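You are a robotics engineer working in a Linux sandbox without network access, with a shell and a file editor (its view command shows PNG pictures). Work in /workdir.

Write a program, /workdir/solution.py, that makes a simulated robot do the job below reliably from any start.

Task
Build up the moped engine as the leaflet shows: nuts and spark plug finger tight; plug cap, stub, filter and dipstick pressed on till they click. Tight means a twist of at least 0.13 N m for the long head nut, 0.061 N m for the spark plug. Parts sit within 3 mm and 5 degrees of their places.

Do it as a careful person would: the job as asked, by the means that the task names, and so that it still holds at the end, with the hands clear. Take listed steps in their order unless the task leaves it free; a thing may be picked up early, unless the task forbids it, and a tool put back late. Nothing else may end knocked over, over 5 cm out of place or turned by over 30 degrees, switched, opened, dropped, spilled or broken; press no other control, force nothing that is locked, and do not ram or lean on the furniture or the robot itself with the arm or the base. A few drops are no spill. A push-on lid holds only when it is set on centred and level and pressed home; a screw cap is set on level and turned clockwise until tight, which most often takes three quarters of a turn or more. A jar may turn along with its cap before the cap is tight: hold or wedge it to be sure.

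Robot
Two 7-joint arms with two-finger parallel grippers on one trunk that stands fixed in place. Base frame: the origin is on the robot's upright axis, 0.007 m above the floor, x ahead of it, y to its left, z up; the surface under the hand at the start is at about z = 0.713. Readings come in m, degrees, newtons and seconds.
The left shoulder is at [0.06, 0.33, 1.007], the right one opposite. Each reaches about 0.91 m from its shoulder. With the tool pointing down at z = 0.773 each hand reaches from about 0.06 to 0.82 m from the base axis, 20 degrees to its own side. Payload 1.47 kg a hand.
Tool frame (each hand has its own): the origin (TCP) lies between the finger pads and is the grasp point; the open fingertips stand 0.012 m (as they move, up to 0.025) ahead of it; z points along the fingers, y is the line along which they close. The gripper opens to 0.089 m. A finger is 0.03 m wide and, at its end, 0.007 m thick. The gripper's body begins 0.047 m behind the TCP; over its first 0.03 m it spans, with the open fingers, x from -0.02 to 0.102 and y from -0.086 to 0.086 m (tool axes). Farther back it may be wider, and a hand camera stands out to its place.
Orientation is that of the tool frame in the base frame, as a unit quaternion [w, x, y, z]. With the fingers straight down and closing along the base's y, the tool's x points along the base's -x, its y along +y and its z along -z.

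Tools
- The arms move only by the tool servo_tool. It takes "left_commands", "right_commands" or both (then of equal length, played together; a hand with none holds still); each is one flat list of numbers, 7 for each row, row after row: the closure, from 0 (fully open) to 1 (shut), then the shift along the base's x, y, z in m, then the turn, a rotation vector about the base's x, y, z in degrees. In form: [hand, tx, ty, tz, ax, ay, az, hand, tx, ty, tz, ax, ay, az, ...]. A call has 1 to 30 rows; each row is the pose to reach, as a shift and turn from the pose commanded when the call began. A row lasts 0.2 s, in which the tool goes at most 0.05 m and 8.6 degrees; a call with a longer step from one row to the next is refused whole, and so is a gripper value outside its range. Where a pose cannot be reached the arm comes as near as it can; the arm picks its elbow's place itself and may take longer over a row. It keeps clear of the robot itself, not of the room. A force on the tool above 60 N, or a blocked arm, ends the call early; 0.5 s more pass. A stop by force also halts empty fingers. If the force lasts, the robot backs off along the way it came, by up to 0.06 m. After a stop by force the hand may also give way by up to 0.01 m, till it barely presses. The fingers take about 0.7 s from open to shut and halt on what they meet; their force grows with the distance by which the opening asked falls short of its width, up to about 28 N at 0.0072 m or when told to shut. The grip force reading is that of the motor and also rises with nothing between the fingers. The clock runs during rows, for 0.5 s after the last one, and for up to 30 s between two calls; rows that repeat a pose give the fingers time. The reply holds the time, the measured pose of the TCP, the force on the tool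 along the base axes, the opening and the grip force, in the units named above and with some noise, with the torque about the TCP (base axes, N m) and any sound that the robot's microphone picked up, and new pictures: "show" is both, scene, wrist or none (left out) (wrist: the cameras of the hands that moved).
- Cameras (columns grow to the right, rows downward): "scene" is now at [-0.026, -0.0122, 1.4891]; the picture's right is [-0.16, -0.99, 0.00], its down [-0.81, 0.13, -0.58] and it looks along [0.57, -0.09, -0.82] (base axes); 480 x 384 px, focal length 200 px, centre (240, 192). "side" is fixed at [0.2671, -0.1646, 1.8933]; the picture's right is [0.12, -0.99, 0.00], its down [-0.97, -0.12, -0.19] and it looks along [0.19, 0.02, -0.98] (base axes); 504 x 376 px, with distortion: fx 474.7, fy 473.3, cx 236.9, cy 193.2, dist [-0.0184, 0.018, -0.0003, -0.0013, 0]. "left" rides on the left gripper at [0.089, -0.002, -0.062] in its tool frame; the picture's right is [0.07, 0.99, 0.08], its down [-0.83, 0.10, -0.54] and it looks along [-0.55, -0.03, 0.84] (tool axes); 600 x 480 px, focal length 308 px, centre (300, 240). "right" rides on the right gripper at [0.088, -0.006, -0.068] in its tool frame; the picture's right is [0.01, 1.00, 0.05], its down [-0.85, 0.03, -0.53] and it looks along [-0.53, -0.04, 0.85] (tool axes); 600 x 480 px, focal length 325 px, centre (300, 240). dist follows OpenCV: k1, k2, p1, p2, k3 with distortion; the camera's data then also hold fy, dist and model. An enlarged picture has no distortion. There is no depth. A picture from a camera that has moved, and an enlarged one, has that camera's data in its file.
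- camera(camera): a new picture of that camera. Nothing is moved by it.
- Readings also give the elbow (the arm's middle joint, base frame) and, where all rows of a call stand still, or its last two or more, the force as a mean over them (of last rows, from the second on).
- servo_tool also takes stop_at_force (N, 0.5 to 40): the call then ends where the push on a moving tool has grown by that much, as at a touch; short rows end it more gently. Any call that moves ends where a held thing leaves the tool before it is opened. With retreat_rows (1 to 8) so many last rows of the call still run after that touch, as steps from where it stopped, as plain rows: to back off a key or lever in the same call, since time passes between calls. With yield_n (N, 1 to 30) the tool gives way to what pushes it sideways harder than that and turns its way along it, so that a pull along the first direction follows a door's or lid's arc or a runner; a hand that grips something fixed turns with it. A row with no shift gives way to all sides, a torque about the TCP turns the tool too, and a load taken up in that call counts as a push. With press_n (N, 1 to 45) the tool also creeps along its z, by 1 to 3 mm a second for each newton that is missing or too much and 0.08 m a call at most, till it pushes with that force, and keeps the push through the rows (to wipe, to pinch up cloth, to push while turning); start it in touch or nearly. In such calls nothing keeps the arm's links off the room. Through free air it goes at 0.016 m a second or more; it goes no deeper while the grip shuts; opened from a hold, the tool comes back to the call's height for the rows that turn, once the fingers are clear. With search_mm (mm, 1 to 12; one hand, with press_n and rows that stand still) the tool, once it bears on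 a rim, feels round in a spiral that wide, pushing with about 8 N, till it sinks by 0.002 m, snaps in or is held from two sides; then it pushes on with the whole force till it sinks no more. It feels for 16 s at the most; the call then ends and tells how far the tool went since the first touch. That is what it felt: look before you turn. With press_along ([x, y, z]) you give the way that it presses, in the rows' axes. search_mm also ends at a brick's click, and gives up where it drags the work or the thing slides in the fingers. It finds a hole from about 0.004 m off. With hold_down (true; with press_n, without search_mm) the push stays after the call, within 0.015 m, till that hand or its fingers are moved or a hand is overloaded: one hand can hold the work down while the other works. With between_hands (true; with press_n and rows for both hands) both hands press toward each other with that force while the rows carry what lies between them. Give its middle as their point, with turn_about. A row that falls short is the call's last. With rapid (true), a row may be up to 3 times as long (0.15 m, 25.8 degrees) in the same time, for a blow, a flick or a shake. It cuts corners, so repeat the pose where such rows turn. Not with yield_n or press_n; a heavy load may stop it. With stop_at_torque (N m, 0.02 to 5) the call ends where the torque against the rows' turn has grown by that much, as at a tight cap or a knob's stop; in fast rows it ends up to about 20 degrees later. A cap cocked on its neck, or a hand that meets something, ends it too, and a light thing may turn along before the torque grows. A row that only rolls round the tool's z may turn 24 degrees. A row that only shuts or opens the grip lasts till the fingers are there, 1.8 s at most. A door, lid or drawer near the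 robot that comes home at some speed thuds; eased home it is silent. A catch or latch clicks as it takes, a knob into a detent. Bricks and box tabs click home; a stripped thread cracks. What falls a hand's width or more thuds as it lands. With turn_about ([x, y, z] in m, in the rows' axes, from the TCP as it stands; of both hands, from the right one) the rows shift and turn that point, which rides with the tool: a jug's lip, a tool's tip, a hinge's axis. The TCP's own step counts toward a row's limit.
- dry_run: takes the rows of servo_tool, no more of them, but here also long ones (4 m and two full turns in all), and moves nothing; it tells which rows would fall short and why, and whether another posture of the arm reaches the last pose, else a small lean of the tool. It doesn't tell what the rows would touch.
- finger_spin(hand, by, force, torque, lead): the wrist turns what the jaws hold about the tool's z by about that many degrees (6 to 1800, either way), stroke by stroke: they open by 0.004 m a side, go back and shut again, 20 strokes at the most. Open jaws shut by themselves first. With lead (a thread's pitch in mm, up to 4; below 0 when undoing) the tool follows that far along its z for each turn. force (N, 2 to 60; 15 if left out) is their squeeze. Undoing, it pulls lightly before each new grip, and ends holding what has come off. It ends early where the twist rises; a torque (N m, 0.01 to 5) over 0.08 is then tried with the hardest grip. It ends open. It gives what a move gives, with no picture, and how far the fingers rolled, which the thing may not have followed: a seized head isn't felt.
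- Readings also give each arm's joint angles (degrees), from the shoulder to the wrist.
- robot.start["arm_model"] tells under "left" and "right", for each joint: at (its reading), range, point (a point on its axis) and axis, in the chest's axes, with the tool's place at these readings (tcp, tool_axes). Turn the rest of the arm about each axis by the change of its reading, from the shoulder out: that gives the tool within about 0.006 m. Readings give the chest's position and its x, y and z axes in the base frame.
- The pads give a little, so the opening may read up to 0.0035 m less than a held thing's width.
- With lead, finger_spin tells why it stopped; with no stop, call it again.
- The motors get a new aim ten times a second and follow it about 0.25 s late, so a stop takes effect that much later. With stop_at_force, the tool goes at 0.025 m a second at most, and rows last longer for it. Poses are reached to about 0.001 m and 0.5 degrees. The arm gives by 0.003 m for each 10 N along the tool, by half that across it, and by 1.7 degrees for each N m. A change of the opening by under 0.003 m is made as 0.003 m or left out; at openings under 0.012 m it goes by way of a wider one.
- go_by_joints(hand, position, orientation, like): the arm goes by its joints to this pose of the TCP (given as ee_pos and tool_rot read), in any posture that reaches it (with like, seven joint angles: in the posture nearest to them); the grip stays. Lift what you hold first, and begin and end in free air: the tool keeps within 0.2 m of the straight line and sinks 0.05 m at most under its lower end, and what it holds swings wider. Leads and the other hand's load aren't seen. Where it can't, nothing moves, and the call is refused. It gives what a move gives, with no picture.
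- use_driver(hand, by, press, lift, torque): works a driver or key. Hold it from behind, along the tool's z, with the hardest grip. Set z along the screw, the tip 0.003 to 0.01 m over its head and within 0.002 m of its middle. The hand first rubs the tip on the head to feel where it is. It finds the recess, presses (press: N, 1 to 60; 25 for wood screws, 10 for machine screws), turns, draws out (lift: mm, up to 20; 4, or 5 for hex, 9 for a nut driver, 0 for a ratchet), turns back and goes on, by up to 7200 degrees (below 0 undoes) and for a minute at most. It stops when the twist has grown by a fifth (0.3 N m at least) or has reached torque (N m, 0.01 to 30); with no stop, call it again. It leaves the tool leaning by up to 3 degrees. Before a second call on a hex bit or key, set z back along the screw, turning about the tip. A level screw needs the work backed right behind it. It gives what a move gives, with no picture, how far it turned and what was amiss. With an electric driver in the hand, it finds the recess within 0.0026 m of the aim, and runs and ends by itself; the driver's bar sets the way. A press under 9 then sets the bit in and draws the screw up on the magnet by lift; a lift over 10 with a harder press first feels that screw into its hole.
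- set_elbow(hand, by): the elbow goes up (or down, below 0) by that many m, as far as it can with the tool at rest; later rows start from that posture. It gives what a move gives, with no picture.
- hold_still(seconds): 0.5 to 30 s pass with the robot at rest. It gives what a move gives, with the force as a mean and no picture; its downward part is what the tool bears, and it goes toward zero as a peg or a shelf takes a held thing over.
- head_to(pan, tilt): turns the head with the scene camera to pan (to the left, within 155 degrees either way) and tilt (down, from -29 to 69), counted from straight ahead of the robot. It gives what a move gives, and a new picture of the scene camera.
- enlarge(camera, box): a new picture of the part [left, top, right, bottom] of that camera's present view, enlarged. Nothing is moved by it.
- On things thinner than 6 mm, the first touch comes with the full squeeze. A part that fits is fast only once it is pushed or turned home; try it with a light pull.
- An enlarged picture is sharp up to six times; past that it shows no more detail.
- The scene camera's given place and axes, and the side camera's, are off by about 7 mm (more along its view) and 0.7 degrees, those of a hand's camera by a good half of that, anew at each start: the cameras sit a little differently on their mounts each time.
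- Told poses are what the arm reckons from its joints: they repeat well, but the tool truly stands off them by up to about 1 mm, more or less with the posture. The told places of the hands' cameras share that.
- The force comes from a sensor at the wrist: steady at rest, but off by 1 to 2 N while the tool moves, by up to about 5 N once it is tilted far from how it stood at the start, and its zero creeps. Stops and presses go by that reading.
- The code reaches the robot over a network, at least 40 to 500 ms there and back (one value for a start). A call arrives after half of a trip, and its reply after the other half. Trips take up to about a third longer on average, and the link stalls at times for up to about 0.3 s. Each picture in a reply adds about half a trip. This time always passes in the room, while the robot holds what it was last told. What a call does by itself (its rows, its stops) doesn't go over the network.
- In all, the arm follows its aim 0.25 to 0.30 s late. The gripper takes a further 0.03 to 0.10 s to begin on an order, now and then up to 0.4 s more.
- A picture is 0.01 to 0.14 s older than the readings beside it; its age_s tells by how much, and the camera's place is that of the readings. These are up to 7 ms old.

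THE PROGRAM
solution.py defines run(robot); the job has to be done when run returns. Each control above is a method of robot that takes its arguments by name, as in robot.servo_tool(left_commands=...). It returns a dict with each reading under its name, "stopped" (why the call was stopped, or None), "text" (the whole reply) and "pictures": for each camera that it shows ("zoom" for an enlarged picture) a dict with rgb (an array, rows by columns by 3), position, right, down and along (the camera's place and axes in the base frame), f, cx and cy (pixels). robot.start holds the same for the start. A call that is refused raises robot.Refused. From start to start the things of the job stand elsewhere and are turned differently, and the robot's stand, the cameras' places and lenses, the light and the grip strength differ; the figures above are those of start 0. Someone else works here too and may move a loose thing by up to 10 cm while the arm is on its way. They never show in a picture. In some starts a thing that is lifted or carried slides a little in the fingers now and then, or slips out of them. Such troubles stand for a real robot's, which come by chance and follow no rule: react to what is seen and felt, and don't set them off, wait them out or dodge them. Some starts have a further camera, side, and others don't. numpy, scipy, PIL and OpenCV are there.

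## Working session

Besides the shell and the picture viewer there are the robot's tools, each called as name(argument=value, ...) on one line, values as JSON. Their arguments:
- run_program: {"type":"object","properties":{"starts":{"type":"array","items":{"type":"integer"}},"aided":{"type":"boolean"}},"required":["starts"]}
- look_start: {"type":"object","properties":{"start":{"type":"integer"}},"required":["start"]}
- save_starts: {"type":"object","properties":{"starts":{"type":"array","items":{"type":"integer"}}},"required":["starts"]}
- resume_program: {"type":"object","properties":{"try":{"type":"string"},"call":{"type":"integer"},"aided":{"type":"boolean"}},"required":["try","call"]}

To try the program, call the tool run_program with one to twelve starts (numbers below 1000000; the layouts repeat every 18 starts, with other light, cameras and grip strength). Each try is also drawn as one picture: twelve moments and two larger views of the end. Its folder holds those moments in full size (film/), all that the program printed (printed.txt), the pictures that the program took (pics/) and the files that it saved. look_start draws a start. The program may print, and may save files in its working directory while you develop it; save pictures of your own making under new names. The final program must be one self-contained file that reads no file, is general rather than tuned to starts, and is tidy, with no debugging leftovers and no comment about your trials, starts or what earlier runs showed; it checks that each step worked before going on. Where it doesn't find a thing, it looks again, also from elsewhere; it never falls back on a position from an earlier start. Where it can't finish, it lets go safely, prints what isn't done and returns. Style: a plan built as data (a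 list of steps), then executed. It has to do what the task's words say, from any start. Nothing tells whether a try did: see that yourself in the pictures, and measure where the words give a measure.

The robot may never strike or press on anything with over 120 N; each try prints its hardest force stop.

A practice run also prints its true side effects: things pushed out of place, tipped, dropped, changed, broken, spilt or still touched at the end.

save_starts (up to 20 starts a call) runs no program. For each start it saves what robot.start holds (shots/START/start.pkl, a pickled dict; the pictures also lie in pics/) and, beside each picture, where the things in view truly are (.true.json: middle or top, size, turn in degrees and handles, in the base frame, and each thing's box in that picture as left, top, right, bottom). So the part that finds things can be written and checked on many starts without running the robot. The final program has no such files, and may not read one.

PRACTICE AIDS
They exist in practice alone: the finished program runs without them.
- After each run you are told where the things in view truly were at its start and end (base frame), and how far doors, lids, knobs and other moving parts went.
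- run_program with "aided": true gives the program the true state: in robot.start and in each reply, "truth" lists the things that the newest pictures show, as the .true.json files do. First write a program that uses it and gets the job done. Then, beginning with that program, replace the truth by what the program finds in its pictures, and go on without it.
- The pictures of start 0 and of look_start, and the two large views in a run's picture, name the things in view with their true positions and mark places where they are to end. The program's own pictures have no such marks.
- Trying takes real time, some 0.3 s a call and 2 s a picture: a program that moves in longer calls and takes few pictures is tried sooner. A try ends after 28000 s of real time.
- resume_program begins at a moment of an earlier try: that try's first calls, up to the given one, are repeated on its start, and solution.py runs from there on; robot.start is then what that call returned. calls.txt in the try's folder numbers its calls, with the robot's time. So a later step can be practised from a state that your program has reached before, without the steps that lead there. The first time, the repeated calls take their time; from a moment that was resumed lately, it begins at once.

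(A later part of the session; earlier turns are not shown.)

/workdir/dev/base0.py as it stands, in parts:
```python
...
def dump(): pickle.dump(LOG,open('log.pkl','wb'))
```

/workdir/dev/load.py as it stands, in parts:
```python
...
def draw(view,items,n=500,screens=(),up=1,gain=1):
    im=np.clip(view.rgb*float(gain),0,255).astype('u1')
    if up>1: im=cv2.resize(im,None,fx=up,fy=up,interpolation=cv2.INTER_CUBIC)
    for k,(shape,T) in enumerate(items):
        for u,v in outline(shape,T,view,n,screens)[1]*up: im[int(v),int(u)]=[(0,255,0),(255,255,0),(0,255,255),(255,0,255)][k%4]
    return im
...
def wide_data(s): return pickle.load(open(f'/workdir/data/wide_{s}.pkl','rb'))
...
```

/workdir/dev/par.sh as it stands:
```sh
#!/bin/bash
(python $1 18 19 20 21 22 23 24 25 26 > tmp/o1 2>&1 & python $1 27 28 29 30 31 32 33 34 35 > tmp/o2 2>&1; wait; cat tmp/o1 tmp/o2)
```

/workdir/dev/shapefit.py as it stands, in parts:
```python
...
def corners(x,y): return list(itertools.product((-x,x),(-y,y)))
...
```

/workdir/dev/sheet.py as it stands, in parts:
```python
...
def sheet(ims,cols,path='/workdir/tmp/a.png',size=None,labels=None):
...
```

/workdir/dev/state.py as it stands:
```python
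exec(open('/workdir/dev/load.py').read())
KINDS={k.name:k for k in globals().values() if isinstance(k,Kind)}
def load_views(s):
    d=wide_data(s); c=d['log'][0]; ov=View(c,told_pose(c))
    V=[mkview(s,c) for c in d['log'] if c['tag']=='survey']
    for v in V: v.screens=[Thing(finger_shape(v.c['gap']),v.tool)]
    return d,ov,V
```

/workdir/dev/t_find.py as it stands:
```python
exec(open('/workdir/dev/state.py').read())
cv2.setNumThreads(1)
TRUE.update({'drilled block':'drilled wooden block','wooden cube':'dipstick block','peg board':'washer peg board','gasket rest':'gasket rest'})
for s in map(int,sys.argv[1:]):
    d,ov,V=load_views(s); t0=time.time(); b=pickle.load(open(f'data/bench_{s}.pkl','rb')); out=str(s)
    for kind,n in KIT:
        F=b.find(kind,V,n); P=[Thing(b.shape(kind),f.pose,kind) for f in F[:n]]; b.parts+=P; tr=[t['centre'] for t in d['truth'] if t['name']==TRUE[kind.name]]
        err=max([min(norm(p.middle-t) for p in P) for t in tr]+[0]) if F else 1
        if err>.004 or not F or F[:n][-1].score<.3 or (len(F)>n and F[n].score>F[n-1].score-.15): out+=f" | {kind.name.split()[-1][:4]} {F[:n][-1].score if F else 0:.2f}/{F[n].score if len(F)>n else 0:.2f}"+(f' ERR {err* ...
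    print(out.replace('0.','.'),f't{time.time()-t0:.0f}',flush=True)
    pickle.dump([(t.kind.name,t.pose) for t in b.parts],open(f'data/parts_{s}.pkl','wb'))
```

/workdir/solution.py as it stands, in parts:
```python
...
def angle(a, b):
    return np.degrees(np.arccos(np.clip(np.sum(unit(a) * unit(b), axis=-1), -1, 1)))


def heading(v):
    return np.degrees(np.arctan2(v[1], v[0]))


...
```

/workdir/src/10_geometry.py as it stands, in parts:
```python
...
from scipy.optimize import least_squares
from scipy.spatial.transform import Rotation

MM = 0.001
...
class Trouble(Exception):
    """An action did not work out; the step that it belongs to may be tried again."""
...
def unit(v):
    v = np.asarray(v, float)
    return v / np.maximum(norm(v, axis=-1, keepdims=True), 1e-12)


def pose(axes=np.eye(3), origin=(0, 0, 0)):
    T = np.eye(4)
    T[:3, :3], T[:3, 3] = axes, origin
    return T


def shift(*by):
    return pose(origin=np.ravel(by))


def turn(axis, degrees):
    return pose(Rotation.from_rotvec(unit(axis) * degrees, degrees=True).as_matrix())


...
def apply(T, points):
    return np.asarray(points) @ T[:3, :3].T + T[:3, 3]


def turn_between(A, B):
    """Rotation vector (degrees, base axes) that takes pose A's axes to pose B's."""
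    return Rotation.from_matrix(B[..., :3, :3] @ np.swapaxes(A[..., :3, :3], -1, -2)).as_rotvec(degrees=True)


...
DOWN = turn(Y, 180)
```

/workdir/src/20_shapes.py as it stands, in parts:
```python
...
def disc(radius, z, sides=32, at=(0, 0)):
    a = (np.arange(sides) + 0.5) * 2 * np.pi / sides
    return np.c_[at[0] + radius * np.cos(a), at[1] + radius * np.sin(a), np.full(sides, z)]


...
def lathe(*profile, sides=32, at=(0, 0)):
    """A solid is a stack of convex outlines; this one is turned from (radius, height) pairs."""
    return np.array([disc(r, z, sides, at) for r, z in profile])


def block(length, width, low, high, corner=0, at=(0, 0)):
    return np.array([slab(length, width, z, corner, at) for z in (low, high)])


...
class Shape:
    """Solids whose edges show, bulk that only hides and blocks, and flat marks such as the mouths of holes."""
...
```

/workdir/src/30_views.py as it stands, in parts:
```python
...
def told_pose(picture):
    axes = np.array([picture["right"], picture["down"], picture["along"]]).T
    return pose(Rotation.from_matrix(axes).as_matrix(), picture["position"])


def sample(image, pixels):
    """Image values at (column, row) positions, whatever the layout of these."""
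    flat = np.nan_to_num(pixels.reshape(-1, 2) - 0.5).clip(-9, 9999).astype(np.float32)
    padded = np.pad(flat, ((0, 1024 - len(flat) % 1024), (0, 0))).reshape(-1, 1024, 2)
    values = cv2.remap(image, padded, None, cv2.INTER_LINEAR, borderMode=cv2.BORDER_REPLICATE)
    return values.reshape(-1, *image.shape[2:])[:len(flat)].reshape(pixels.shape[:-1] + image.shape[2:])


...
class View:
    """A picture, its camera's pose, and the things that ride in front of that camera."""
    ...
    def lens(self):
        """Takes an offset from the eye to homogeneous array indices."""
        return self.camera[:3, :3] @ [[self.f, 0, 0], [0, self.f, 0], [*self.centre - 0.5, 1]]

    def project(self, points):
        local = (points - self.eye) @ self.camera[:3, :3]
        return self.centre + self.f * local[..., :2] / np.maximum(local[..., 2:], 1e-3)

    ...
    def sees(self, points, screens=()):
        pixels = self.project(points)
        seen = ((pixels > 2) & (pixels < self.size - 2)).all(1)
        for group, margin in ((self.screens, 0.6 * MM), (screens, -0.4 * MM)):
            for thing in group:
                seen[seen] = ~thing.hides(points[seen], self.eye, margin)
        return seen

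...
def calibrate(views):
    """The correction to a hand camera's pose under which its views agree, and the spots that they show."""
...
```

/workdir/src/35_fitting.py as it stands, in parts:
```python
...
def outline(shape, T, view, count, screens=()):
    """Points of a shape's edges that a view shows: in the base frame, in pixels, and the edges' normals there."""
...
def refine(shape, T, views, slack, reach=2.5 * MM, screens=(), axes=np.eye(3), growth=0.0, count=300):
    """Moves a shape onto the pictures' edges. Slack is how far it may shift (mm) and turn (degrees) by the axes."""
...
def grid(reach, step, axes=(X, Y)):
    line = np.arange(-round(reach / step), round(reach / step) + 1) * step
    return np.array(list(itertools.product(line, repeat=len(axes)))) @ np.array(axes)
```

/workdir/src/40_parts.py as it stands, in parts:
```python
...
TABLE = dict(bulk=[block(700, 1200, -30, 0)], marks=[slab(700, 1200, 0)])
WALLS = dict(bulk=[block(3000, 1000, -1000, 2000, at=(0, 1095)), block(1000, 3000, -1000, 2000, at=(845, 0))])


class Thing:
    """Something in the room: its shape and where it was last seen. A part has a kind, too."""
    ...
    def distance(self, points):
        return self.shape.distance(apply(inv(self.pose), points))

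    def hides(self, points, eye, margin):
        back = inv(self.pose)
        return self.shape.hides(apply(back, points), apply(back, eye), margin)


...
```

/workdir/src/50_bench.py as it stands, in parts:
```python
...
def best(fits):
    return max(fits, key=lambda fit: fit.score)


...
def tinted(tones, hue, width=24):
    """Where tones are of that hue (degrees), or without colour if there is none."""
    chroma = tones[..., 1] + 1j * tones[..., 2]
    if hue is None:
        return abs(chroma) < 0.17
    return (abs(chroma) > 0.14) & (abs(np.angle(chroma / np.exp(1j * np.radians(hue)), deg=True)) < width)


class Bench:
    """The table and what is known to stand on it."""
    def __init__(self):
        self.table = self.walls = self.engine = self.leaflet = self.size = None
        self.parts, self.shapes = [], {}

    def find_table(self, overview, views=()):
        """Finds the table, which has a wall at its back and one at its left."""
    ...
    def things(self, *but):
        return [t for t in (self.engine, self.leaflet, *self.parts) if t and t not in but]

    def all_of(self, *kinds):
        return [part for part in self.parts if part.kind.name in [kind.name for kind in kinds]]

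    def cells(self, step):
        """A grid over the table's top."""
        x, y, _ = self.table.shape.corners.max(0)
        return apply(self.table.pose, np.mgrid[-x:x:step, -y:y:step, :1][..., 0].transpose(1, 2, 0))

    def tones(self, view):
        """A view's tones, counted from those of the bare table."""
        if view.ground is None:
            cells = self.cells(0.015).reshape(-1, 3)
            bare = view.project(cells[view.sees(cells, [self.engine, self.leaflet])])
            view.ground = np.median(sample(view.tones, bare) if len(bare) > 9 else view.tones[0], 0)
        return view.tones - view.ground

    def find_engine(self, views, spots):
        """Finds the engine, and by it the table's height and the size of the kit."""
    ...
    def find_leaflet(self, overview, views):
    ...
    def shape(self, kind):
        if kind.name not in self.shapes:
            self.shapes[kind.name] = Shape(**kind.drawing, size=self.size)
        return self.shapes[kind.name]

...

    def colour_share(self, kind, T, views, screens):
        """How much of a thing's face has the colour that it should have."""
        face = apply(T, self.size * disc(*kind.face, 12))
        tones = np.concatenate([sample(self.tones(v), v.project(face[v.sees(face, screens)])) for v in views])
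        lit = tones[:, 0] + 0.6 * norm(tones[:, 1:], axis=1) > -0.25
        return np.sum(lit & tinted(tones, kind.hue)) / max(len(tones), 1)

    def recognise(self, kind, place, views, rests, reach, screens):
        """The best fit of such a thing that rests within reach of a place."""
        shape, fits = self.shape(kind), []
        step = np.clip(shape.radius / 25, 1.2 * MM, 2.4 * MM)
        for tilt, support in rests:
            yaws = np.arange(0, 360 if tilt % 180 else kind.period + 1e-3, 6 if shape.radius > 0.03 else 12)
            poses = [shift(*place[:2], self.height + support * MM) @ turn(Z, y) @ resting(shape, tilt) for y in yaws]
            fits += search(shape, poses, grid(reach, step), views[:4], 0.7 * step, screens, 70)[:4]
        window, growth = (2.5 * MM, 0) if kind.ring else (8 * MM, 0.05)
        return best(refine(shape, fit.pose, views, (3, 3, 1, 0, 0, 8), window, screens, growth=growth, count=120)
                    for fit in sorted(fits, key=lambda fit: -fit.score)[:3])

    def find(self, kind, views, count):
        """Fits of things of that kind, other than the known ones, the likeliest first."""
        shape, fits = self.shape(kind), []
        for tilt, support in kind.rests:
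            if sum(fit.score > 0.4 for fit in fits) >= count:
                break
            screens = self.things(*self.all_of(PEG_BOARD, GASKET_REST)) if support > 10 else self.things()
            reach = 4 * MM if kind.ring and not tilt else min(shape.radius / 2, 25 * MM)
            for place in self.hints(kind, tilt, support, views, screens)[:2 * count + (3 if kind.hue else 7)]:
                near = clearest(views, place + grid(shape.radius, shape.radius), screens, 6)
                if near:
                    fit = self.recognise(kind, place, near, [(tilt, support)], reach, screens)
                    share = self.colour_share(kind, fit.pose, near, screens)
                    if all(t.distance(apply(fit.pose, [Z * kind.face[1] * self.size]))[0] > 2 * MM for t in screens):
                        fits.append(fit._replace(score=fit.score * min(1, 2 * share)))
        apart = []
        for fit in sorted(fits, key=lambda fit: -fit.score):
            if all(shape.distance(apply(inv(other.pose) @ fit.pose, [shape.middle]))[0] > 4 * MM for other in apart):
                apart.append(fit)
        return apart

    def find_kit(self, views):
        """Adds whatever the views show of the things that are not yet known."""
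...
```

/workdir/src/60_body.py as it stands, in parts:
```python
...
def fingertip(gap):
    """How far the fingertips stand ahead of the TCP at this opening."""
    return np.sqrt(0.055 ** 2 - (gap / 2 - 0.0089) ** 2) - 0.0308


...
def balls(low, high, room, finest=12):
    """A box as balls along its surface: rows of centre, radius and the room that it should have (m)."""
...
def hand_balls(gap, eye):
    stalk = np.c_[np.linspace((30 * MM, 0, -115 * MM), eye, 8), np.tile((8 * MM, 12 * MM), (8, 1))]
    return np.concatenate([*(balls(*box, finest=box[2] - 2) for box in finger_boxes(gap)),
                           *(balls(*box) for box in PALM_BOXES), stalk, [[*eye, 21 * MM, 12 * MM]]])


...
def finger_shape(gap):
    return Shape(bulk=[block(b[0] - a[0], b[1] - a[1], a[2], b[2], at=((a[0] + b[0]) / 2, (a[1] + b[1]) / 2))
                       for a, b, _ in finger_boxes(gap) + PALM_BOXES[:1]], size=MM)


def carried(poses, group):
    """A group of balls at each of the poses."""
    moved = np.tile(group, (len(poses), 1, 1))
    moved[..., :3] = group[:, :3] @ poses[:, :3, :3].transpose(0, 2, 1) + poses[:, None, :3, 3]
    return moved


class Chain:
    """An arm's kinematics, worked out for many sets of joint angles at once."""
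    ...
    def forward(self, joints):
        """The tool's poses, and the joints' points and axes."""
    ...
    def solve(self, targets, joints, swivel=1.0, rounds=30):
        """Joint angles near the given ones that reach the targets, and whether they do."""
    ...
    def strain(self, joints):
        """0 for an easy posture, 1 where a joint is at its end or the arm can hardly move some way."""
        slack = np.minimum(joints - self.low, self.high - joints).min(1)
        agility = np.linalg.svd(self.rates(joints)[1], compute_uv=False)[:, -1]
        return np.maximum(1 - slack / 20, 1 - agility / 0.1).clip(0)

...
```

```bash
cd /workdir && python - <<'E'
p='/workdir/src/50_bench.py'; s=open(p).read()
a=s.index("    def colour_share"); b=s.index("    def recognise")
s=s[:a]+'''    def by_colour(self, kind, fit, views, screens):
        """The fit, marked down if little of the thing's face has the colour that it should have."""
        face = apply(fit.pose, self.size * disc(*kind.face, 12))
        tones = np.concatenate([sample(self.tones(v), v.project(face[v.sees(face, screens)])) for v in views])
        lit = tones[:, 0] + 0.6 * norm(tones[:, 1:], axis=1) > -0.25
        return fit._replace(score=fit.score * min(1, 2 * np.sum(lit & tinted(tones, kind.hue)) / max(len(tones), 1)))

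'''+s[b:]
a=s.index("        return best(refine(shape, fit.pose, views, (3, 3, 1"); b=s.index("    def find(self")
s=s[:a]+'''        fits = [refine(shape, fit.pose, views, (3, 3, 1, 0, 0, 8), window, screens, growth=growth, count=120)
                for fit in sorted(fits, key=lambda fit: -fit.score)[:4]]
        return best(self.by_colour(kind, fit, views, screens) for fit in fits)

'''+s[b:]
s=s.replace("                    share = self.colour_share(kind, fit.pose, near, screens)\n","").replace("fits.append(fit._replace(score=fit.score * min(1, 2 * share)))","fits.append(fit)")
s=s.replace('''        return view.tones - view.ground
''','''        return view.tones - view.ground
''')
open(p,'w').write(s)
E
cat > src/70_arm.py <<'E'
# ---------------------------------------------------------------- moving an arm

class Slipped(Trouble):
    """What the hand held has left it."""


def between(A, B, share):
    """The pose that far along the straight way from A to B."""
    change = Rotation.from_rotvec(share * turn_between(A, B), degrees=True).as_matrix()
    return pose(change @ A[:3, :3], A[:3, 3] + share * (B - A)[:3, 3])


def closure(gap):
    return float(np.clip(1 - gap / FULL_GAP, 0, 1))


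class Arm:
    """One arm with its hand and camera: what it last read, and the ways to move it."""

    def __init__(self, robot, bench, name):
        self.robot, self.bench, self.name, self.side = robot, bench, name, 1 if name == "left" else -1
        start = robot.start
        self.chain = Chain(start["arm_model"][name], pose(np.transpose(start["chest axes"]), start["chest position"]))
        self.read(start)
        self.lens = start["pictures"][name]
        self.mounts, self.fix = [inv(self.tool) @ told_pose(self.lens)], np.eye(4)
        self.eye = tuple(self.mounts[0][:3, 3])
        self.closure, self.held, self.grip, self.other = closure(self.gap), None, None, None

    def read(self, reply):
        self.reply = reply
        self.joints, self.force, self.torque, self.gap, (w, x, y, z), position = (
            np.array(reply[f"{self.name}_{key}"])[()]
            for key in ("joint angles", "wrist_force", "torque", "finger_gap", "tool_rot", "ee_pos"))
        self.force = np.array(reply.get(f"{self.name}_mean force", self.force))
        self.tool = pose(Rotation.from_quat([x, y, z, w]).as_matrix(), position)

    def call(self, control, **arguments):
        try:
            self.read(getattr(self.robot, control)(**arguments))
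        except self.robot.Refused as refusal:
            raise Trouble(f"the {self.name} arm refused: {refusal}")
        if self.held:
            self.held.pose = self.tool @ self.grip
        return self.reply["stopped"]

    # ---- looking

    @property
    def mount(self):
        """The camera's told pose in the tool frame."""
        mounts = np.array(self.mounts)
        return pose(Rotation.from_matrix(mounts[:, :3, :3]).mean().as_matrix(), mounts[:, :3, 3].mean(0))

    def look(self, points=None):
        """A view from where the hand is: the whole picture, or as much of it as shows the points."""
        if points is None:
            picture = self.robot.camera(camera=self.name)["pictures"][self.name]
        else:
            whole = View(self.lens, self.tool @ self.mount @ self.fix)
            pixels = whole.project(points)
            half = whole.size * np.clip((np.ptp(pixels, axis=0) / whole.size).max(), 0.2, 1) / 2
            middle = ((pixels.min(0) + pixels.max(0)) / 2).clip(half, whole.size - half)
            box = np.r_[middle - half, middle + half].round(2).tolist()
            picture = self.robot.enlarge(camera=self.name, box=box)["pictures"]["zoom"]
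        self.mounts.append(inv(self.tool) @ told_pose(picture))
        self.tool = told_pose(picture) @ inv(self.mount)
        return View(picture, told_pose(picture) @ self.fix, [Thing(finger_shape(self.gap), self.tool)])

    # ---- room to move

    def hand(self, gap, part=None, grip=None):
        """The hand, with a part in it, as balls in the tool frame."""
        group = hand_balls(round(gap, 4), self.eye)
        if part is None:
            return group
        load = balls(part.shape.corners.min(0) / MM, part.shape.corners.max(0) / MM + 8 * Z, 4)
        return np.r_[group, carried(grip[None], load)[0]]

    def link_crowding(self, joints):
        """How near the arm's links come to the room and to the other arm, for each link in each posture."""
        links, other = self.chain.links(joints), self.other
        others = np.r_[other.chain.links(other.joints[None])[0, :, :4], [[*apply(other.tool, -0.07 * Z), 0.11]]]
        gaps = norm(links[:, :, None, :3] - others[:, :3], axis=3) - others[:, 3] - links[:, :, None, 3]
        return np.maximum(self.bench.crowding(links, [self.held]), 1 - gaps.min(2) / 0.15)

    def postures(self, ways):
        """For each way, a list of tool poses, the easiest joint angles to begin it in, and how hard it is then."""
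        ways = np.array(ways)
        index, first = self.chain.postures(ways[:, 0])
        joints, hardness = first, np.zeros(len(index))
        for k in range(ways.shape[1] if len(index) else 0):
            joints, reached = self.chain.solve(ways[index, k], joints)
            hardness = np.max([hardness, self.chain.strain(joints), self.link_crowding(joints).max(1), ~reached], 0)
        cost = np.where(hardness < 0.8, hardness ** 2, np.inf)
        cost += abs(first[:, 2]) / 500 + abs(first[:, 4]) / 1000 + abs(first - self.joints).max(1, initial=0) / 1500
        chosen, costs = np.zeros((len(ways), 7)), np.full(len(ways), np.inf)
        order = np.argsort(-cost)
        chosen[index[order]], costs[index[order]] = first[order], cost[order]
        return chosen, costs

    def lifted(self, joints):
        """Postures with the hand higher than in this one, and nearer to the shoulder where it has to be."""
        T = self.chain.forward(joints[None])[0][0]
        inward = unit((self.chain.shoulder - T[:3, 3]) * (1, 1, 0))
        found = []
        for rise in (0.06, 0.16, max(0.22, self.bench.height + 0.4 - T[2, 3])):
            targets = np.array([shift(rise * Z + by * inward) @ T for by in (0, 0.04, 0.1, 0.18, -0.08)])
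            options, reached = self.chain.solve(targets, np.tile(joints, (len(targets), 1)), swivel=0)
            found += list(options[reached & (self.chain.strain(options) < 0.75)][:1])
        return found

    def route(self, goal):
        """Postures that lead to the goal through free air."""
        hand = self.hand(self.gap, self.held, self.grip).copy()
        hand[:, 4] = 50 * MM

        def crowding(joints):
            poses = self.chain.forward(joints)[0]
            return np.c_[self.link_crowding(joints), self.bench.crowding(carried(poses, hand), [self.held]).max(1)]

        allowed = np.maximum(crowding(np.array([self.joints, goal])).max(0) + 0.02, 0.5)
        near, far = self.lifted(self.joints), self.lifted(goal)
        nodes = [self.joints, goal, *near, *far]
        for one, other in itertools.permutations(near[-1:] + far[-1:], 2):
            nodes += [np.r_[one[:4], other[4:]], np.r_[other[0], one[1:]]]
        for end, swing in itertools.product((self.joints, goal), (self.joints[0], goal[0], 25, 50)):
            nodes.append(np.r_[swing, -30, 0, 115, end[4:]])
        nodes = np.array(nodes)
        lengths = abs(nodes[:, None] - nodes).max(2) + 0.2 * norm(nodes[:, None] - nodes, axis=2) + 40
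        clear = set()
        while True:
            onward = dijkstra(lengths, indices=1, return_predecessors=True)[1]
            if onward[0] < 0:
                raise Trouble(f"the {self.name} arm has no free way")
            path = [0]
            while path[-1] != 1:
                a, b = path[-1], onward[path[-1]]
                steps = np.linspace(nodes[a], nodes[b], int(lengths[a, b] / 5))
                if (a, b) not in clear and (crowding(steps) > allowed).any():
                    lengths[a, b] = lengths[b, a] = np.inf
                    break
                clear.add((a, b))
                path.append(b)
            else:
                return nodes[path[1:]]

    # ---- moves

    def swing(self, goal):
        """Goes to a posture by the joints, in halves where the tool would stray far from the straight line."""
        poses = self.chain.forward(np.linspace(self.joints, goal, 15))[0]
        places = poses[:, :3, 3]
        if (norm(places - np.linspace(places[0], places[-1], 15), axis=1).max() > 0.16
                or places[:, 2].min() < places[[0, -1], 2].min() - 0.035):
            self.swing((self.joints + goal) / 2)
            return self.swing(goal)
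        x, y, z, w = Rotation.from_matrix(poses[-1, :3, :3]).as_quat().tolist()
        stopped = self.call("go_by_joints", hand=self.name, position=places[-1].tolist(), orientation=[w, x, y, z],
                            like=goal.tolist())
        self.check(stopped)

    def travel(self, *way):
        """Goes through free air to the first of these poses, in a posture that suits the later ones too."""
        (goal,), (cost,) = self.postures([way])
        if np.isinf(cost):
            raise Trouble(f"the place is out of the {self.name} arm's reach")
        for joints in self.route(goal):
            self.swing(joints)

    def park(self):
        spot = shift(0.24, 0.32 * self.side, 1.15) @ turn(Z, 180) @ DOWN
        if norm(spot - self.tool) > 0.05:
            self.travel(spot)

    def check(self, stopped):
        if self.held and self.gap < 3 * MM:
            raise Slipped(f"the {self.held.kind.name} slipped out")
        if stopped:
            raise Trouble(f"the {self.name} arm stopped: {stopped}")

    def servo(self, poses, **options):
        rows = [[self.closure, *(T - self.tool)[:3, 3], *turn_between(self.tool, T)] for T in poses]
        return self.call("servo_tool", **{f"{self.name}_commands": np.ravel(rows).round(5).tolist()}, **options)

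    def line(self, goal, speed):
        rows = max(norm((goal - self.tool)[:3, 3]) / (0.2 * speed), norm(turn_between(self.tool, goal)) / 7, 1)
        return [between(self.tool, goal, share) for share in np.linspace(0, 1, min(int(np.ceil(rows)), 30) + 1)[1:]]

    def move(self, goal, speed=0.12):
        self.check(self.servo(self.line(goal, speed)))

    def feel(self, goal, force=5, speed=0.025):
        """Goes straight toward a pose, and tells whether something was in the way."""
        stopped = self.servo(self.line(goal, speed), stop_at_force=force)
        self.check(None)
        return bool(stopped)

    def set_gap(self, gap):
        self.closure = closure(gap)
        self.servo([self.tool])


E
python - <<'E'
p='/workdir/src/10_geometry.py'; s=open(p).read()
s=s.replace("from scipy.spatial.transform","from scipy.sparse.csgraph import dijkstra\nfrom scipy.spatial.transform")
open(p,'w').write(s)
p='/workdir/src/40_parts.py'; s=open(p).read()
s=s.replace('''at=(845, 0))])
''','''at=(845, 0))])
STAND = dict(bulk=[block(400, 960, 0, 745, at=(-40, 0)), lathe((35, 0), (35, 1550), at=(-60, 0)),
                   *(lathe((62, 700), (62, 900), at=(60, y)) for y in (-330, 330))])
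''')
open(p,'w').write(s)
p='/workdir/src/50_bench.py'; s=open(p).read()
s=s.replace('''    def cells(self''','''    def crowding(self, group, but=()):
        """For each of the balls, the share of its room that something takes: 0 if none, from 1 on in touch."""
        flat = group.reshape(-1, 5)
        reach, gaps = flat[:, 3] + flat[:, 4], flat[:, 4].copy()
        for thing in [self.table, self.walls, self.stand, *self.unexplored, *self.things(*but)]:
            near = np.flatnonzero(norm(flat[:, :3] - thing.middle, axis=1) < thing.shape.radius + reach)
            gaps[near] = np.minimum(gaps[near], thing.distance(flat[near, :3]) - flat[near, 3])
        return (1 - gaps / flat[:, 4]).reshape(group.shape[:-1])

    def cells(self''')
s=s.replace("        self.parts, self.shapes = [], {}\n","        self.parts, self.unexplored, self.shapes = [], [], {}\n        self.stand = Thing(Shape(**STAND, size=MM), np.eye(4))\n")
open(p,'w').write(s)
E
python - <<'E'
exec(open('/workdir/dev/state.py').read())
d,ov,V=load_views(18)
sh=Shape(STAND['bulk'],size=MM)
sheet([draw(v,[(sh,np.eye(4))],6000,gain=1.5) for v in (ov,V[5],V[13])],3)
E
```

```text
(no output)
```

View /workdir/tmp/a.png

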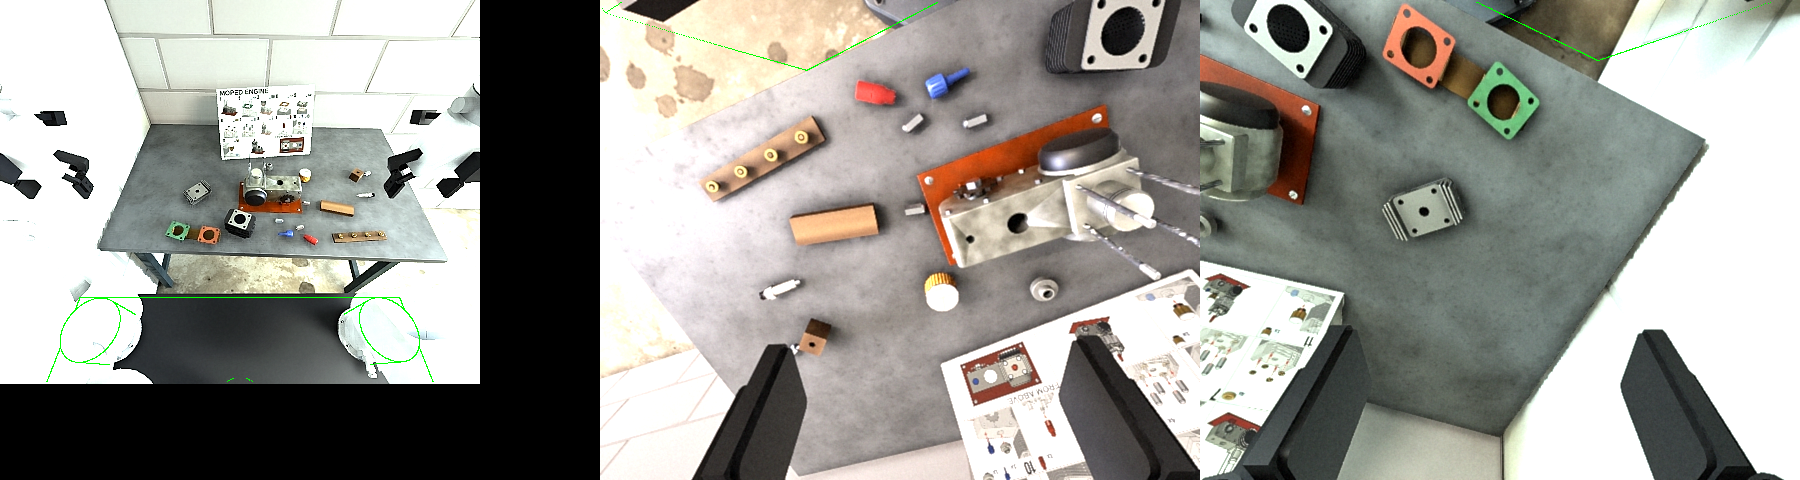

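```bash
cd /workdir && python - <<'E'
p='/workdir/src/70_arm.py'; s=open(p).read()
s=s.replace('''    def lifted(self''','''    def costs(self, ways, gap, but=()):
        """How awkward each of the ways is for the hand, so far open, and for the arm; infinite if impossible."""
        ways, hand = np.array(ways), self.hand(gap)
        costs, live = np.zeros(len(ways)), np.arange(len(ways))
        for poses in ways.transpose(1, 0, 2, 3)[::-1]:
            costs[live] = np.maximum(costs[live], self.bench.crowding(carried(poses[live], hand), but).max(1))
            live = live[costs[live] < 0.85]
        total = np.full(len(ways), np.inf)
        if len(live):
            total[live] = costs[live] ** 2 + self.postures(ways[live])[1]
        return total

    def lifted(self''')
open(p,'w').write(s)
E
cat > src/80_plan.py <<'E'
# ---------------------------------------------------------------- the plan (mm in the engine's frame)

# How a part is held: at which heights, how wide it is there, how far the fingertips reach past that,
# and how far the hand may lean (degrees).
Hold = namedtuple("Hold", "heights width depth lean")

# seat: where the part ends; mouth: the height at which it meets what it goes onto;
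# loose: how far above its seat it is guided well enough to be let go; fasten: what is done to it then.
Step = namedtuple("Step", "kind hold seat mouth loose fasten")

PLAN = [
    Step(BASE_GASKET, Hold([0.75], 58, 6, 30), (0, 0, DECK), STUD_TOP, 62, None),
    Step(BARREL, Hold([58], 60, 8, 30), (0, 0, 99.5), STUD_TOP, 3, None),
    Step(HEAD_GASKET, Hold([0.75], 58, 4, 20), (0, 0, 165.5), STUD_TOP, 9, None),
    Step(HEAD, Hold([12], 60, 7, 30), (0, 0, 167), STUD_TOP, 1, None),
    *(Step(WASHER, Hold([2], 15.3, 2, 10), (*stud, 188), STUD_TOP, 13, None) for stud in STUDS),
    *(Step(NUT, Hold([16, 20], 15, 7, 55), (*stud, 192), STUD_TOP, 6, "screw") for stud in STUDS),
    Step(PLUG, Hold([48, 54], 12, 7, 55), (0, 0, 175), 188, 4, "screw"),
    Step(CAP, Hold([18, 24], 20.4, 9, 55), (0, 0, 213), 241, 10, "press"),
    Step(DIPSTICK, Hold([40, 46], 21.2, 8, 55), (*OIL_HOLE, 60), CASE_TOP, 8, "press"),
    Step(STUB, Hold([16], 36, 4, 20), (*INTAKE, 80.4), CASE_TOP, 2, "press"),
    Step(FILTER, Hold([34], 43.8, 9, 30), (*INTAKE, 99.8), 109.4, 2, "press"),
]

# Tool poses from which the left hand surveys the table, as x, y, z, yaw and lean; the right hand mirrors them.
SURVEY = [(0.36, 0.42, 1.05, 180, 35), (0.6, 0.42, 1.05, 180, 35), (0.66, 0.12, 1.08, 180, 38),
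          (0.38, 0.1, 1.05, 180, 28), (0.5, 0.2, 1.05, 100, 10), (0.45, 0.24, 1.08, 20, 5),
          (0.5, 0.22, 1.05, 260, 0), (0.58, 0.03, 1.08, 230, 20)]


E
cat > src/90_job.py <<'E'
# ---------------------------------------------------------------- doing the job

OPENING = 9 * MM


def hand_pose(yaw, lean):
    """Fingers down, then leaning with the camera on the upper side if the lean is positive."""
    return turn(Z, yaw) @ turn(Y, lean) @ DOWN


def grasp_pose(point, yaw, lean, width, depth):
    """The tool pose with the point amid the pads, whose lowest corner is then that far below it."""
    slope, side = np.tan(np.radians(abs(lean))) + 1e-9, np.copysign(1, lean)
    chord = -depth * slope, min(depth / slope, 2 * HALF_FINGER * np.hypot(1, slope) - depth * slope)
    corner = point - depth * Z - side * np.mean(chord) * hand_pose(yaw, 0)[:3, 0]
    return shift(corner) @ hand_pose(yaw, lean) @ shift(side * HALF_FINGER, 0, -fingertip(width))


def raised(T, by):
    return shift(by * Z) @ T


class Job:
    def __init__(self, robot):
        self.robot, self.bench = robot, Bench()
        self.arms = right, left = [Arm(robot, self.bench, name) for name in ("right", "left")]
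        right.other, left.other = left, right
        self.mounted = []

    def overview(self):
        picture = self.robot.head_to(pan=0, tilt=52)["pictures"]["scene"]
        return View(picture, told_pose(picture))

    def sweep(self, arm):
        """Views of the table from all round that arm's side."""
        views = []
        arm.other.park()
        arm.set_gap(FULL_GAP)
        for x, y, z, yaw, lean in SURVEY:
            options = [[shift(x, arm.side * (y - by), z) @ hand_pose(arm.side * yaw, lean)] for by in (0, 0.07, 0.14)]
            costs = arm.costs(options, FULL_GAP) + (0, 0.1, 0.2)
            if np.isfinite(costs.min()):
                arm.travel(*options[costs.argmin()])
                views.append(arm.look())
        arm.park()
        return views

    def survey(self):
        bench, views, spots = self.bench, [], []
        bench.find_table(self.overview())
        bench.unexplored = [Thing(Shape(bulk=[block(700, 1200, 0, 220)], size=MM), bench.table.pose)]
        for arm in self.arms:
            arm.park()
        overview = self.overview()
        bench.find_table(overview)
        for arm in self.arms:
            own = self.sweep(arm)
            arm.fix, seen = calibrate(own)
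            for view in own:
                view.camera = view.camera @ arm.fix
            views += own
            spots += list(seen)
        bench.find_engine(views, np.array(spots))
        bench.find_leaflet(overview, views)
        bench.find_table(overview, views)
        bench.find_kit(views)
        bench.unexplored = []

    def view_of(self, part):
        """Takes a hand to where its camera sees the part from close by."""
        poses = [shift(part.middle) @ hand_pose(yaw, lean) @ shift(-0.02, 0, -distance)
                 for distance in (0.13, 0.22) for lean in (20, 0, 40) for yaw in range(0, 360, 30)]
        points = apply(part.pose, part.shape.corners[::5])
        extra = np.repeat([0, 0.1, 0.1, 0.2, 0.3, 0.3], 12)
        for k, T in enumerate(poses):
            eye = apply(T, self.arms[0].eye)
            extra[k] += 3 * np.any([t.hides(points, eye, -MM) for t in self.bench.things(part)], 0).mean()
        costs = np.array([arm.costs([[T] for T in poses], FULL_GAP) + extra for arm in self.arms])
        which, k = np.unravel_index(costs.argmin(), costs.shape)
        arm = self.arms[which]
        arm.other.park()
        arm.travel(poses[k])
        return arm, arm.look(part.middle + grid(*[part.shape.radius + 0.01] * 2))

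    def locate(self, part):
        arm, view = self.view_of(part)
        bench = self.bench
        tilt = angle(part.pose[:3, 2], Z)
        support = (apply(part.pose, part.shape.corners)[:, 2].min() - bench.height) / MM
        fit = bench.recognise(part.kind, part.middle, [view], [(round(tilt), support)], 8 * MM, bench.things(part))
        note("locate", part, fit, [view])
        part.pose = fit.pose
        return view

    def seat(self, step):
        return self.bench.engine.pose @ shift(np.multiply(step.seat, self.bench.size))

    def grasps(self, part, hold):
        """Families of tool poses that grip the part where it rests; those of one family hold it alike."""
        size, axis = self.bench.size, part.pose[:3, 2]
        bottom = apply(part.pose, part.shape.corners)[:, 2].min()
        if abs(axis[2]) < 0.7:
            families = [[heading(axis)], [heading(axis) + 180]]
        else:
            families = [heading(part.pose[:, 0]) + np.arange(0, 360, part.kind.period or 15)]
        for yaws, z, lean in itertools.product(families, hold.heights, (0, 10, 20, 30, 42, 54, -10, -20)):
            if abs(lean) <= hold.lean:
                point = apply(part.pose, z * size * Z)
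                depth = min(hold.depth * size, point[2] - bottom - 0.5 * MM)
                yield 0.25 * (lean / hold.lean) ** 2, [grasp_pose(point, y, lean, hold.width * size, depth) for y in yaws]

    @staticmethod
    def pick_way(grasp):
        return [grasp @ shift(-by * Z) for by in (0.06, 0.025, 0.003)] + [raised(grasp, 0.004)]

    def seat_way(self, step, tool):
        size = self.bench.size
        clear = (step.mouth - step.seat[2]) * size
        return [raised(tool, by) for by in (clear + 0.04, clear, (clear + step.loose * size) / 2, step.loose * size)]

    def choose(self, part, step):
        """The easiest way to take the part to its seat: the arm, its grasp, and the part's pose in the seat."""
        gap, options = step.hold.width * self.bench.size + OPENING, []
        seats = [self.seat(step) @ turn(Z, by) for by in range(0, 360, 180 if part.kind.period == 180 else 15)]
        extra, families = zip(*self.grasps(part, step.hold))
        for arm in self.arms:
            picks = arm.costs([self.pick_way(g) for family in families for g in family], gap, [part])
            for cost, family, pick in zip(extra, families, picks.reshape(len(families), -1)):
                if np.isfinite(pick.min()):
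                    grasp = family[pick.argmin()]
                    put = arm.costs([self.seat_way(step, seat @ inv(part.pose) @ grasp) for seat in seats], gap, [part])
                    options.append((cost + pick.min() + put.min(), arm, grasp, seats[put.argmin()]))
        return min(options, key=lambda option: option[0], default=(np.inf, None, None, None))

    def pick(self, arm, part, grasp, hold, view):
        bench, width = self.bench, hold.width * self.bench.size
        arm.other.park()
        arm.set_gap(width + OPENING)
        arm.travel(*self.pick_way(grasp))
        views = [view, arm.look(part.middle + grid(*[part.shape.radius + 0.005] * 2))]
        fit = refine(part.shape, part.pose, views, (3, 3, 1, 0, 0, 5), screens=bench.things(part))
        note("hover", part, fit, views)
        grasp, part.pose = fit.pose @ inv(part.pose) @ grasp, fit.pose
        arm.move(grasp @ shift(-0.03 * Z))
        arm.feel(raised(grasp, 2 * MM))
        if arm.feel(grasp, 3, 0.005):
            arm.move(raised(arm.tool, 1 * MM))
        arm.set_gap(0)
        arm.held, arm.grip = part, inv(arm.tool) @ part.pose
        arm.grip[1, 3] -= apply(arm.grip, hold.heights[0] * bench.size * Z)[1]
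        arm.move(raised(arm.tool, 0.03), 0.06)

    def measure_grip(self, arm, view):
        part = arm.held
        fit = refine(part.shape, arm.tool @ arm.grip, [view], (1, 0.3, 1, 1, 3, 1), screens=self.bench.things(part),
                     axes=arm.tool[:3, :3])
        note("grip", part, fit, [view], arm.tool)
        arm.grip, part.pose = inv(arm.tool) @ fit.pose, fit.pose

    def insert(self, arm, step, seat):
        bench, part = self.bench, arm.held
        clear = (step.mouth - step.seat[2]) * bench.size
        arm.travel(*self.seat_way(step, seat @ inv(arm.grip)))
        arm.move(raised(seat, clear + 0.015) @ inv(arm.grip))
        mouth = apply(seat, clear * Z)
        view = arm.look(np.r_[mouth + grid(0.04, 0.04), apply(part.pose, part.shape.corners)])
        self.measure_grip(arm, view)
        fit = refine(bench.engine.shape, bench.engine.pose, [view], (0.5, 0.5, 0.3, 0, 0, 0.1), 1.5 * MM,
                     bench.things(bench.engine), count=2500)
        note("engine", bench.engine, fit, [view])
        tool = fit.pose @ inv(bench.engine.pose) @ seat @ inv(arm.grip)
        arm.move(raised(tool, clear + 3 * MM))
        heights = np.arange(step.loose * bench.size, -3 * MM, -0.5 * MM)
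        poses = np.array([raised(tool, h) for h in heights])
        crowded = np.max([bench.crowding(carried(poses, arm.hand(gap)), [part]).max(1)
                          for gap in (arm.gap, arm.gap + OPENING)], 0) > 0.85
        lowest = heights[max(crowded.argmax() - 1, 0) if crowded.any() else -1]
        touched = arm.feel(raised(tool, max(lowest, clear - 4 * MM)), 4, 0.006) or arm.feel(raised(tool, lowest), 4, 0.012)
        print("  touched", touched, "lowest", round(lowest / MM, 1), "at", ((part.pose - seat)[:3, 3] / MM).round(1), arm.force)
        note("in", part, None, [arm.look()])
        arm.held = None
        arm.set_gap(step.hold.width * bench.size + OPENING)
        arm.move(raised(tool, clear + 0.04))
        part.pose = seat
        view = arm.look()
        note("after", part, refine(part.shape, seat, [view], (1, 1, 3, 1, 1, 3), screens=bench.things(part)), [view])

    def do(self, step):
        part = next(p for p in self.bench.all_of(step.kind) if p not in self.mounted)
        view = self.locate(part)
        cost, arm, grasp, seat = self.choose(part, step)
        if np.isinf(cost):
            raise Trouble("no grasp")
        print("  plan", round(cost, 2), arm.name, grasp[:3, 2].round(2), (seat @ inv(part.pose) @ grasp)[:3, [0, 2]].T.round(2).ravel())
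        self.pick(arm, part, grasp, step.hold, view)
        self.insert(arm, step, seat)
        self.mounted.append(part)


E
cat > dev/harness.py <<'E'
import pickle, base64, zlib, time, traceback, io
np.set_printoptions(suppress=True, linewidth=200, precision=4)
DEV = dict(n=0, t=0, k=0, t0=time.time())
class Spy:
    def __init__(self, robot): self._r = robot; self.start = robot.start; self.Refused = robot.Refused; self.log = open('spy.txt', 'w')
    def __getattr__(self, name):
        f = getattr(self._r, name)
        def g(**kw):
            DEV['n'] += 1
            try: r = f(**kw)
            except self._r.Refused as ex:
                print(f"  [{DEV['n']}] {name} REFUSED {ex}"); raise
            DEV['t'] = r.get('time_s', DEV['t']); DEV['truth'] = r.get('truth') or DEV.get('truth')
            h = kw.get('hand') or ('left' if 'left_commands' in kw else 'right')
            short = {k: (np.round(v[-7:], 4).tolist(), len(v) // 7) if k.endswith('commands') else np.round(v, 3).tolist() if isinstance(v, list) else v for k, v in kw.items()}
            std = ('text', 'pictures', 'truth', 'time_s', 'chest position', 'chest axes', 'head pan, tilt')
            extra = {k: v for k, v in r.items() if k not in std and not k.startswith(('left_', 'right_')) and v is not None}
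            own = {k[len(h) + 1:]: v for k, v in r.items() if k.startswith(h + '_') and 'elbow' not in k}
            print(DEV['n'], DEV['t'], name, short, '->', own, extra, file=self.log, flush=True)
            if name not in ('camera', 'enlarge', 'head_to') and extra: print(f"  [{DEV['n']}] {name}", extra, own.get('wrist_force'))
            if name == 'go_by_joints' and abs(np.array(kw['like']) - own['joint angles']).max() > 6: print('  POSTURE', short['like'], own['joint angles'])
            return r
        return g
def note(tag, thing, fit, views, frame=np.eye(4)):
    DEV['k'] += 1; name = f"n{DEV['n']:04d}_{DEV['k']:03d}_{tag}"
    if fit is not None:
        d = (apply(fit.pose, thing.shape.middle) - thing.middle) @ frame[:3, :3] / MM
        print(f"  {name} {fit.score:.2f}", d.round(1), (turn_between(thing.pose, fit.pose) @ frame[:3, :3]).round(1))
    v = views[-1]; im = np.ascontiguousarray(v.rgb).copy()
    for T, col in ((thing.pose, (255, 0, 255)),) + (((fit.pose, (0, 255, 0)),) if fit is not None else ()):
        for u, w in outline(thing.shape, T, v, 2500 if thing.kind is None else 400, [t for t in DEV['job'].bench.things(thing)])[1]: im[int(w), int(u)] = col
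    cv2.imwrite(name + '.jpg', im[..., ::-1], [1, 92])
    pickle.dump(dict(tag=tag, kind=thing.kind and thing.kind.name, pose=thing.pose, fit=fit and tuple(fit), frame=frame, size=DEV['job'].bench.size,
                     things=[(t.kind and t.kind.name, t.pose) for t in DEV['job'].bench.things(thing)], engine=DEV['job'].bench.engine.pose, truth=DEV.get('truth'),
                     views=[dict(rgb=x.rgb, f=x.f, cx=x.centre[0], cy=x.centre[1], camera=x.camera, tool=x.screens[0].pose, gap=2 * abs(x.screens[0].shape.corners[:8, 1]).min()) for x in views]), open(name + '.pkl', 'wb'))
def save_state(job, tag):
    b = job.bench
    def th(t, drawing): return (t.shape.radius / Shape(**drawing).radius, t.pose)
    st = dict(size=b.size, table=b.table.pose, engine=b.engine.pose, leaflet=th(b.leaflet, LEAFLET), parts=[(p.kind.name, *th(p, p.kind.drawing)) for p in b.parts],
              mounted=[b.parts.index(p) for p in job.mounted], arms=[(a.mount, a.fix, a.closure, a.eye, a.lens['f'], vars(a.chain)) for a in job.arms], n=DEV['n'])
    pickle.dump(st, open(f'state_{tag}.pkl', 'wb'))
def load_state(robot, st):
    K = {k.name: k for k in globals().values() if isinstance(k, Kind)}
    job = Job.__new__(Job); job.robot = robot; b = job.bench = Bench(); b.size = st['size']
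    b.table, b.walls = Thing(Shape(**TABLE, size=MM), st['table']), Thing(Shape(**WALLS, size=MM), st['table'])
    b.engine, b.leaflet = Thing(Shape(**ENGINE, size=b.size), st['engine']), Thing(Shape(**LEAFLET, size=st['leaflet'][0]), st['leaflet'][1])
    b.parts = [Thing(Shape(**K[n].drawing, size=s), T, K[n]) for n, s, T in st['parts']]
    job.mounted = [b.parts[k] for k in st['mounted']]; job.arms = []; DEV['n'] = st['n']; r = robot.hold_still(seconds=0.5)
    for name, (mount, fix, cl, eye, f, chain) in zip(('right', 'left'), st['arms']):
        a = Arm.__new__(Arm); a.robot, a.bench, a.name, a.side = robot, b, name, 1 if name == 'left' else -1
        a.chain = Chain.__new__(Chain); vars(a.chain).update(chain); a.read(r); a.lens = dict(rgb=np.zeros((480, 600, 3), 'u1'), f=f, cx=300, cy=240)
        a.mounts, a.fix, a.eye, a.closure, a.held, a.grip = [mount] * 20, fix, eye, cl, None, None; job.arms.append(a)
    job.arms[0].other, job.arms[1].other = job.arms[::-1]
    return job
def begin(robot):
    robot = Spy(robot)
    if STATE: job = DEV['job'] = load_state(robot, pickle.loads(zlib.decompress(base64.b64decode(STATE))))
    else:
        job = DEV['job'] = Job(robot); job.survey(); save_state(job, 0)
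        print('survey', DEV['n'], DEV['t'], round(job.bench.size / MM, 3), job.bench.engine.pose[:3, 3], len(job.bench.parts))
    return job
def steps(job, upto=99):
    for k in range(len(job.mounted), min(upto, len(PLAN))):
        print(f"STEP {k} {PLAN[k].kind.name} call {DEV['n']} t {DEV['t']} real {time.time() - DEV['t0']:.0f}", flush=True)
        try: job.do(PLAN[k])
        except Trouble as ex:
            print('TROUBLE', ex, [f.name for f in traceback.extract_tb(ex.__traceback__)]); return False
        save_state(job, k + 1)
    return True
E
cat > dev/build.py <<'E'
"""build.py main.py [state.pkl]"""
import sys,glob,zlib,base64,pickle
s=''.join(open(f).read() for f in sorted(glob.glob('/workdir/src/*.py')))
if len(sys.argv)>1:
    st=None
    if len(sys.argv)>2:
        raw=open(sys.argv[2],'rb').read(); st=base64.b64encode(zlib.compress(raw)).decode(); print('call',pickle.loads(raw)['n'])
    s+=f'\nSTATE = {st!r}\n'+open('/workdir/dev/harness.py').read()+open(sys.argv[1]).read()
compile(s,'solution.py','exec'); open('/workdir/solution.py','w').write(s)
E
cat > dev/m_first.py <<'E'
def run(robot):
    job = begin(robot); steps(job, 9)
E
cat > dev/fake.py <<'E'
exec(open('/workdir/dev/state.py').read())
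class Fake:
    class Refused(Exception): pass
    def __init__(s,start): s.start=start
def fake_job(s):
    d=wide_data(s); job=Job(Fake(d['start'])); b0=pickle.load(open(f'/workdir/data/bench_{s}.pkl','rb')); b=job.bench
    for k in('table','walls','leaflet','size'): setattr(b,k,getattr(b0,k))
    b.engine=Thing(Shape(**ENGINE,size=b.size),b0.engine.pose)
    b.parts=[Thing(b.shape(KINDS[n]),T,KINDS[n]) for n,T in pickle.load(open(f'/workdir/data/parts_{s}.pkl','rb'))]
    for a in job.arms:
        def swing(goal,a=a):
            a.joints=goal; a.tool=a.chain.forward(goal[None])[0][0]; a.swings+=1
        a.swing=swing; a.swings=0
    return job
E
cat > dev/t_plan.py <<'E'
exec(open('/workdir/dev/fake.py').read())
for s in map(int,sys.argv[1:]):
    job=fake_job(s); t0=time.time(); out=f'{s}'
    for a in job.arms: a.park(); out+=f' park{a.swings}'
    for step in PLAN:
        part=next(p for p in job.bench.all_of(step.kind) if p not in job.mounted)
        cost,arm,grasp,seat=job.choose(part,step)
        out+=f" {step.kind.name.split()[-1][:3]}:"+('--' if np.isinf(cost) else f"{arm.name[0]}{cost:.1f}".replace('0.','.'))
        part.pose=job.seat(step); job.mounted.append(part)
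    print(out,round(time.time()-t0),flush=True)
E
bash dev/par.sh dev/t_find.py | grep "ERR ..."; bash dev/par.sh dev/t_plan.py
```

```text
18 | boar .60/.45 | wash .50/.37 | nut .35/.19 ERR 5 t53
19 | boar .35/.34 | bloc .51/.39 | wash .55/.45 | nut .46/.20 ERR 4 t47
20 | nut .40/.16 ERR 5 t51
21 | boar .44/.35 | nut .33/.15 ERR 5 t51
22 | nut .44/.15 ERR 5 t45
24 | nut .39/.14 ERR 5 t52
26 | nut .44/.26 ERR 5 t41
27 | bloc .41/.31 | nut .40/.32 ERR 146 t51
28 | plug .37/.27 | nut .34/.24 ERR 4 t55
29 | boar .83/.42 ERR 11 t43
32 | stub .50/.01 ERR 6 t48
33 | nut .44/.14 ERR 4 t42
35 | boar .68/.29 ERR 6 | nut .46/.17 ERR 4 t43
Still running in the background as job /tmp/bash_jobs.1000/78362758d4f8 (pid 3451).
```

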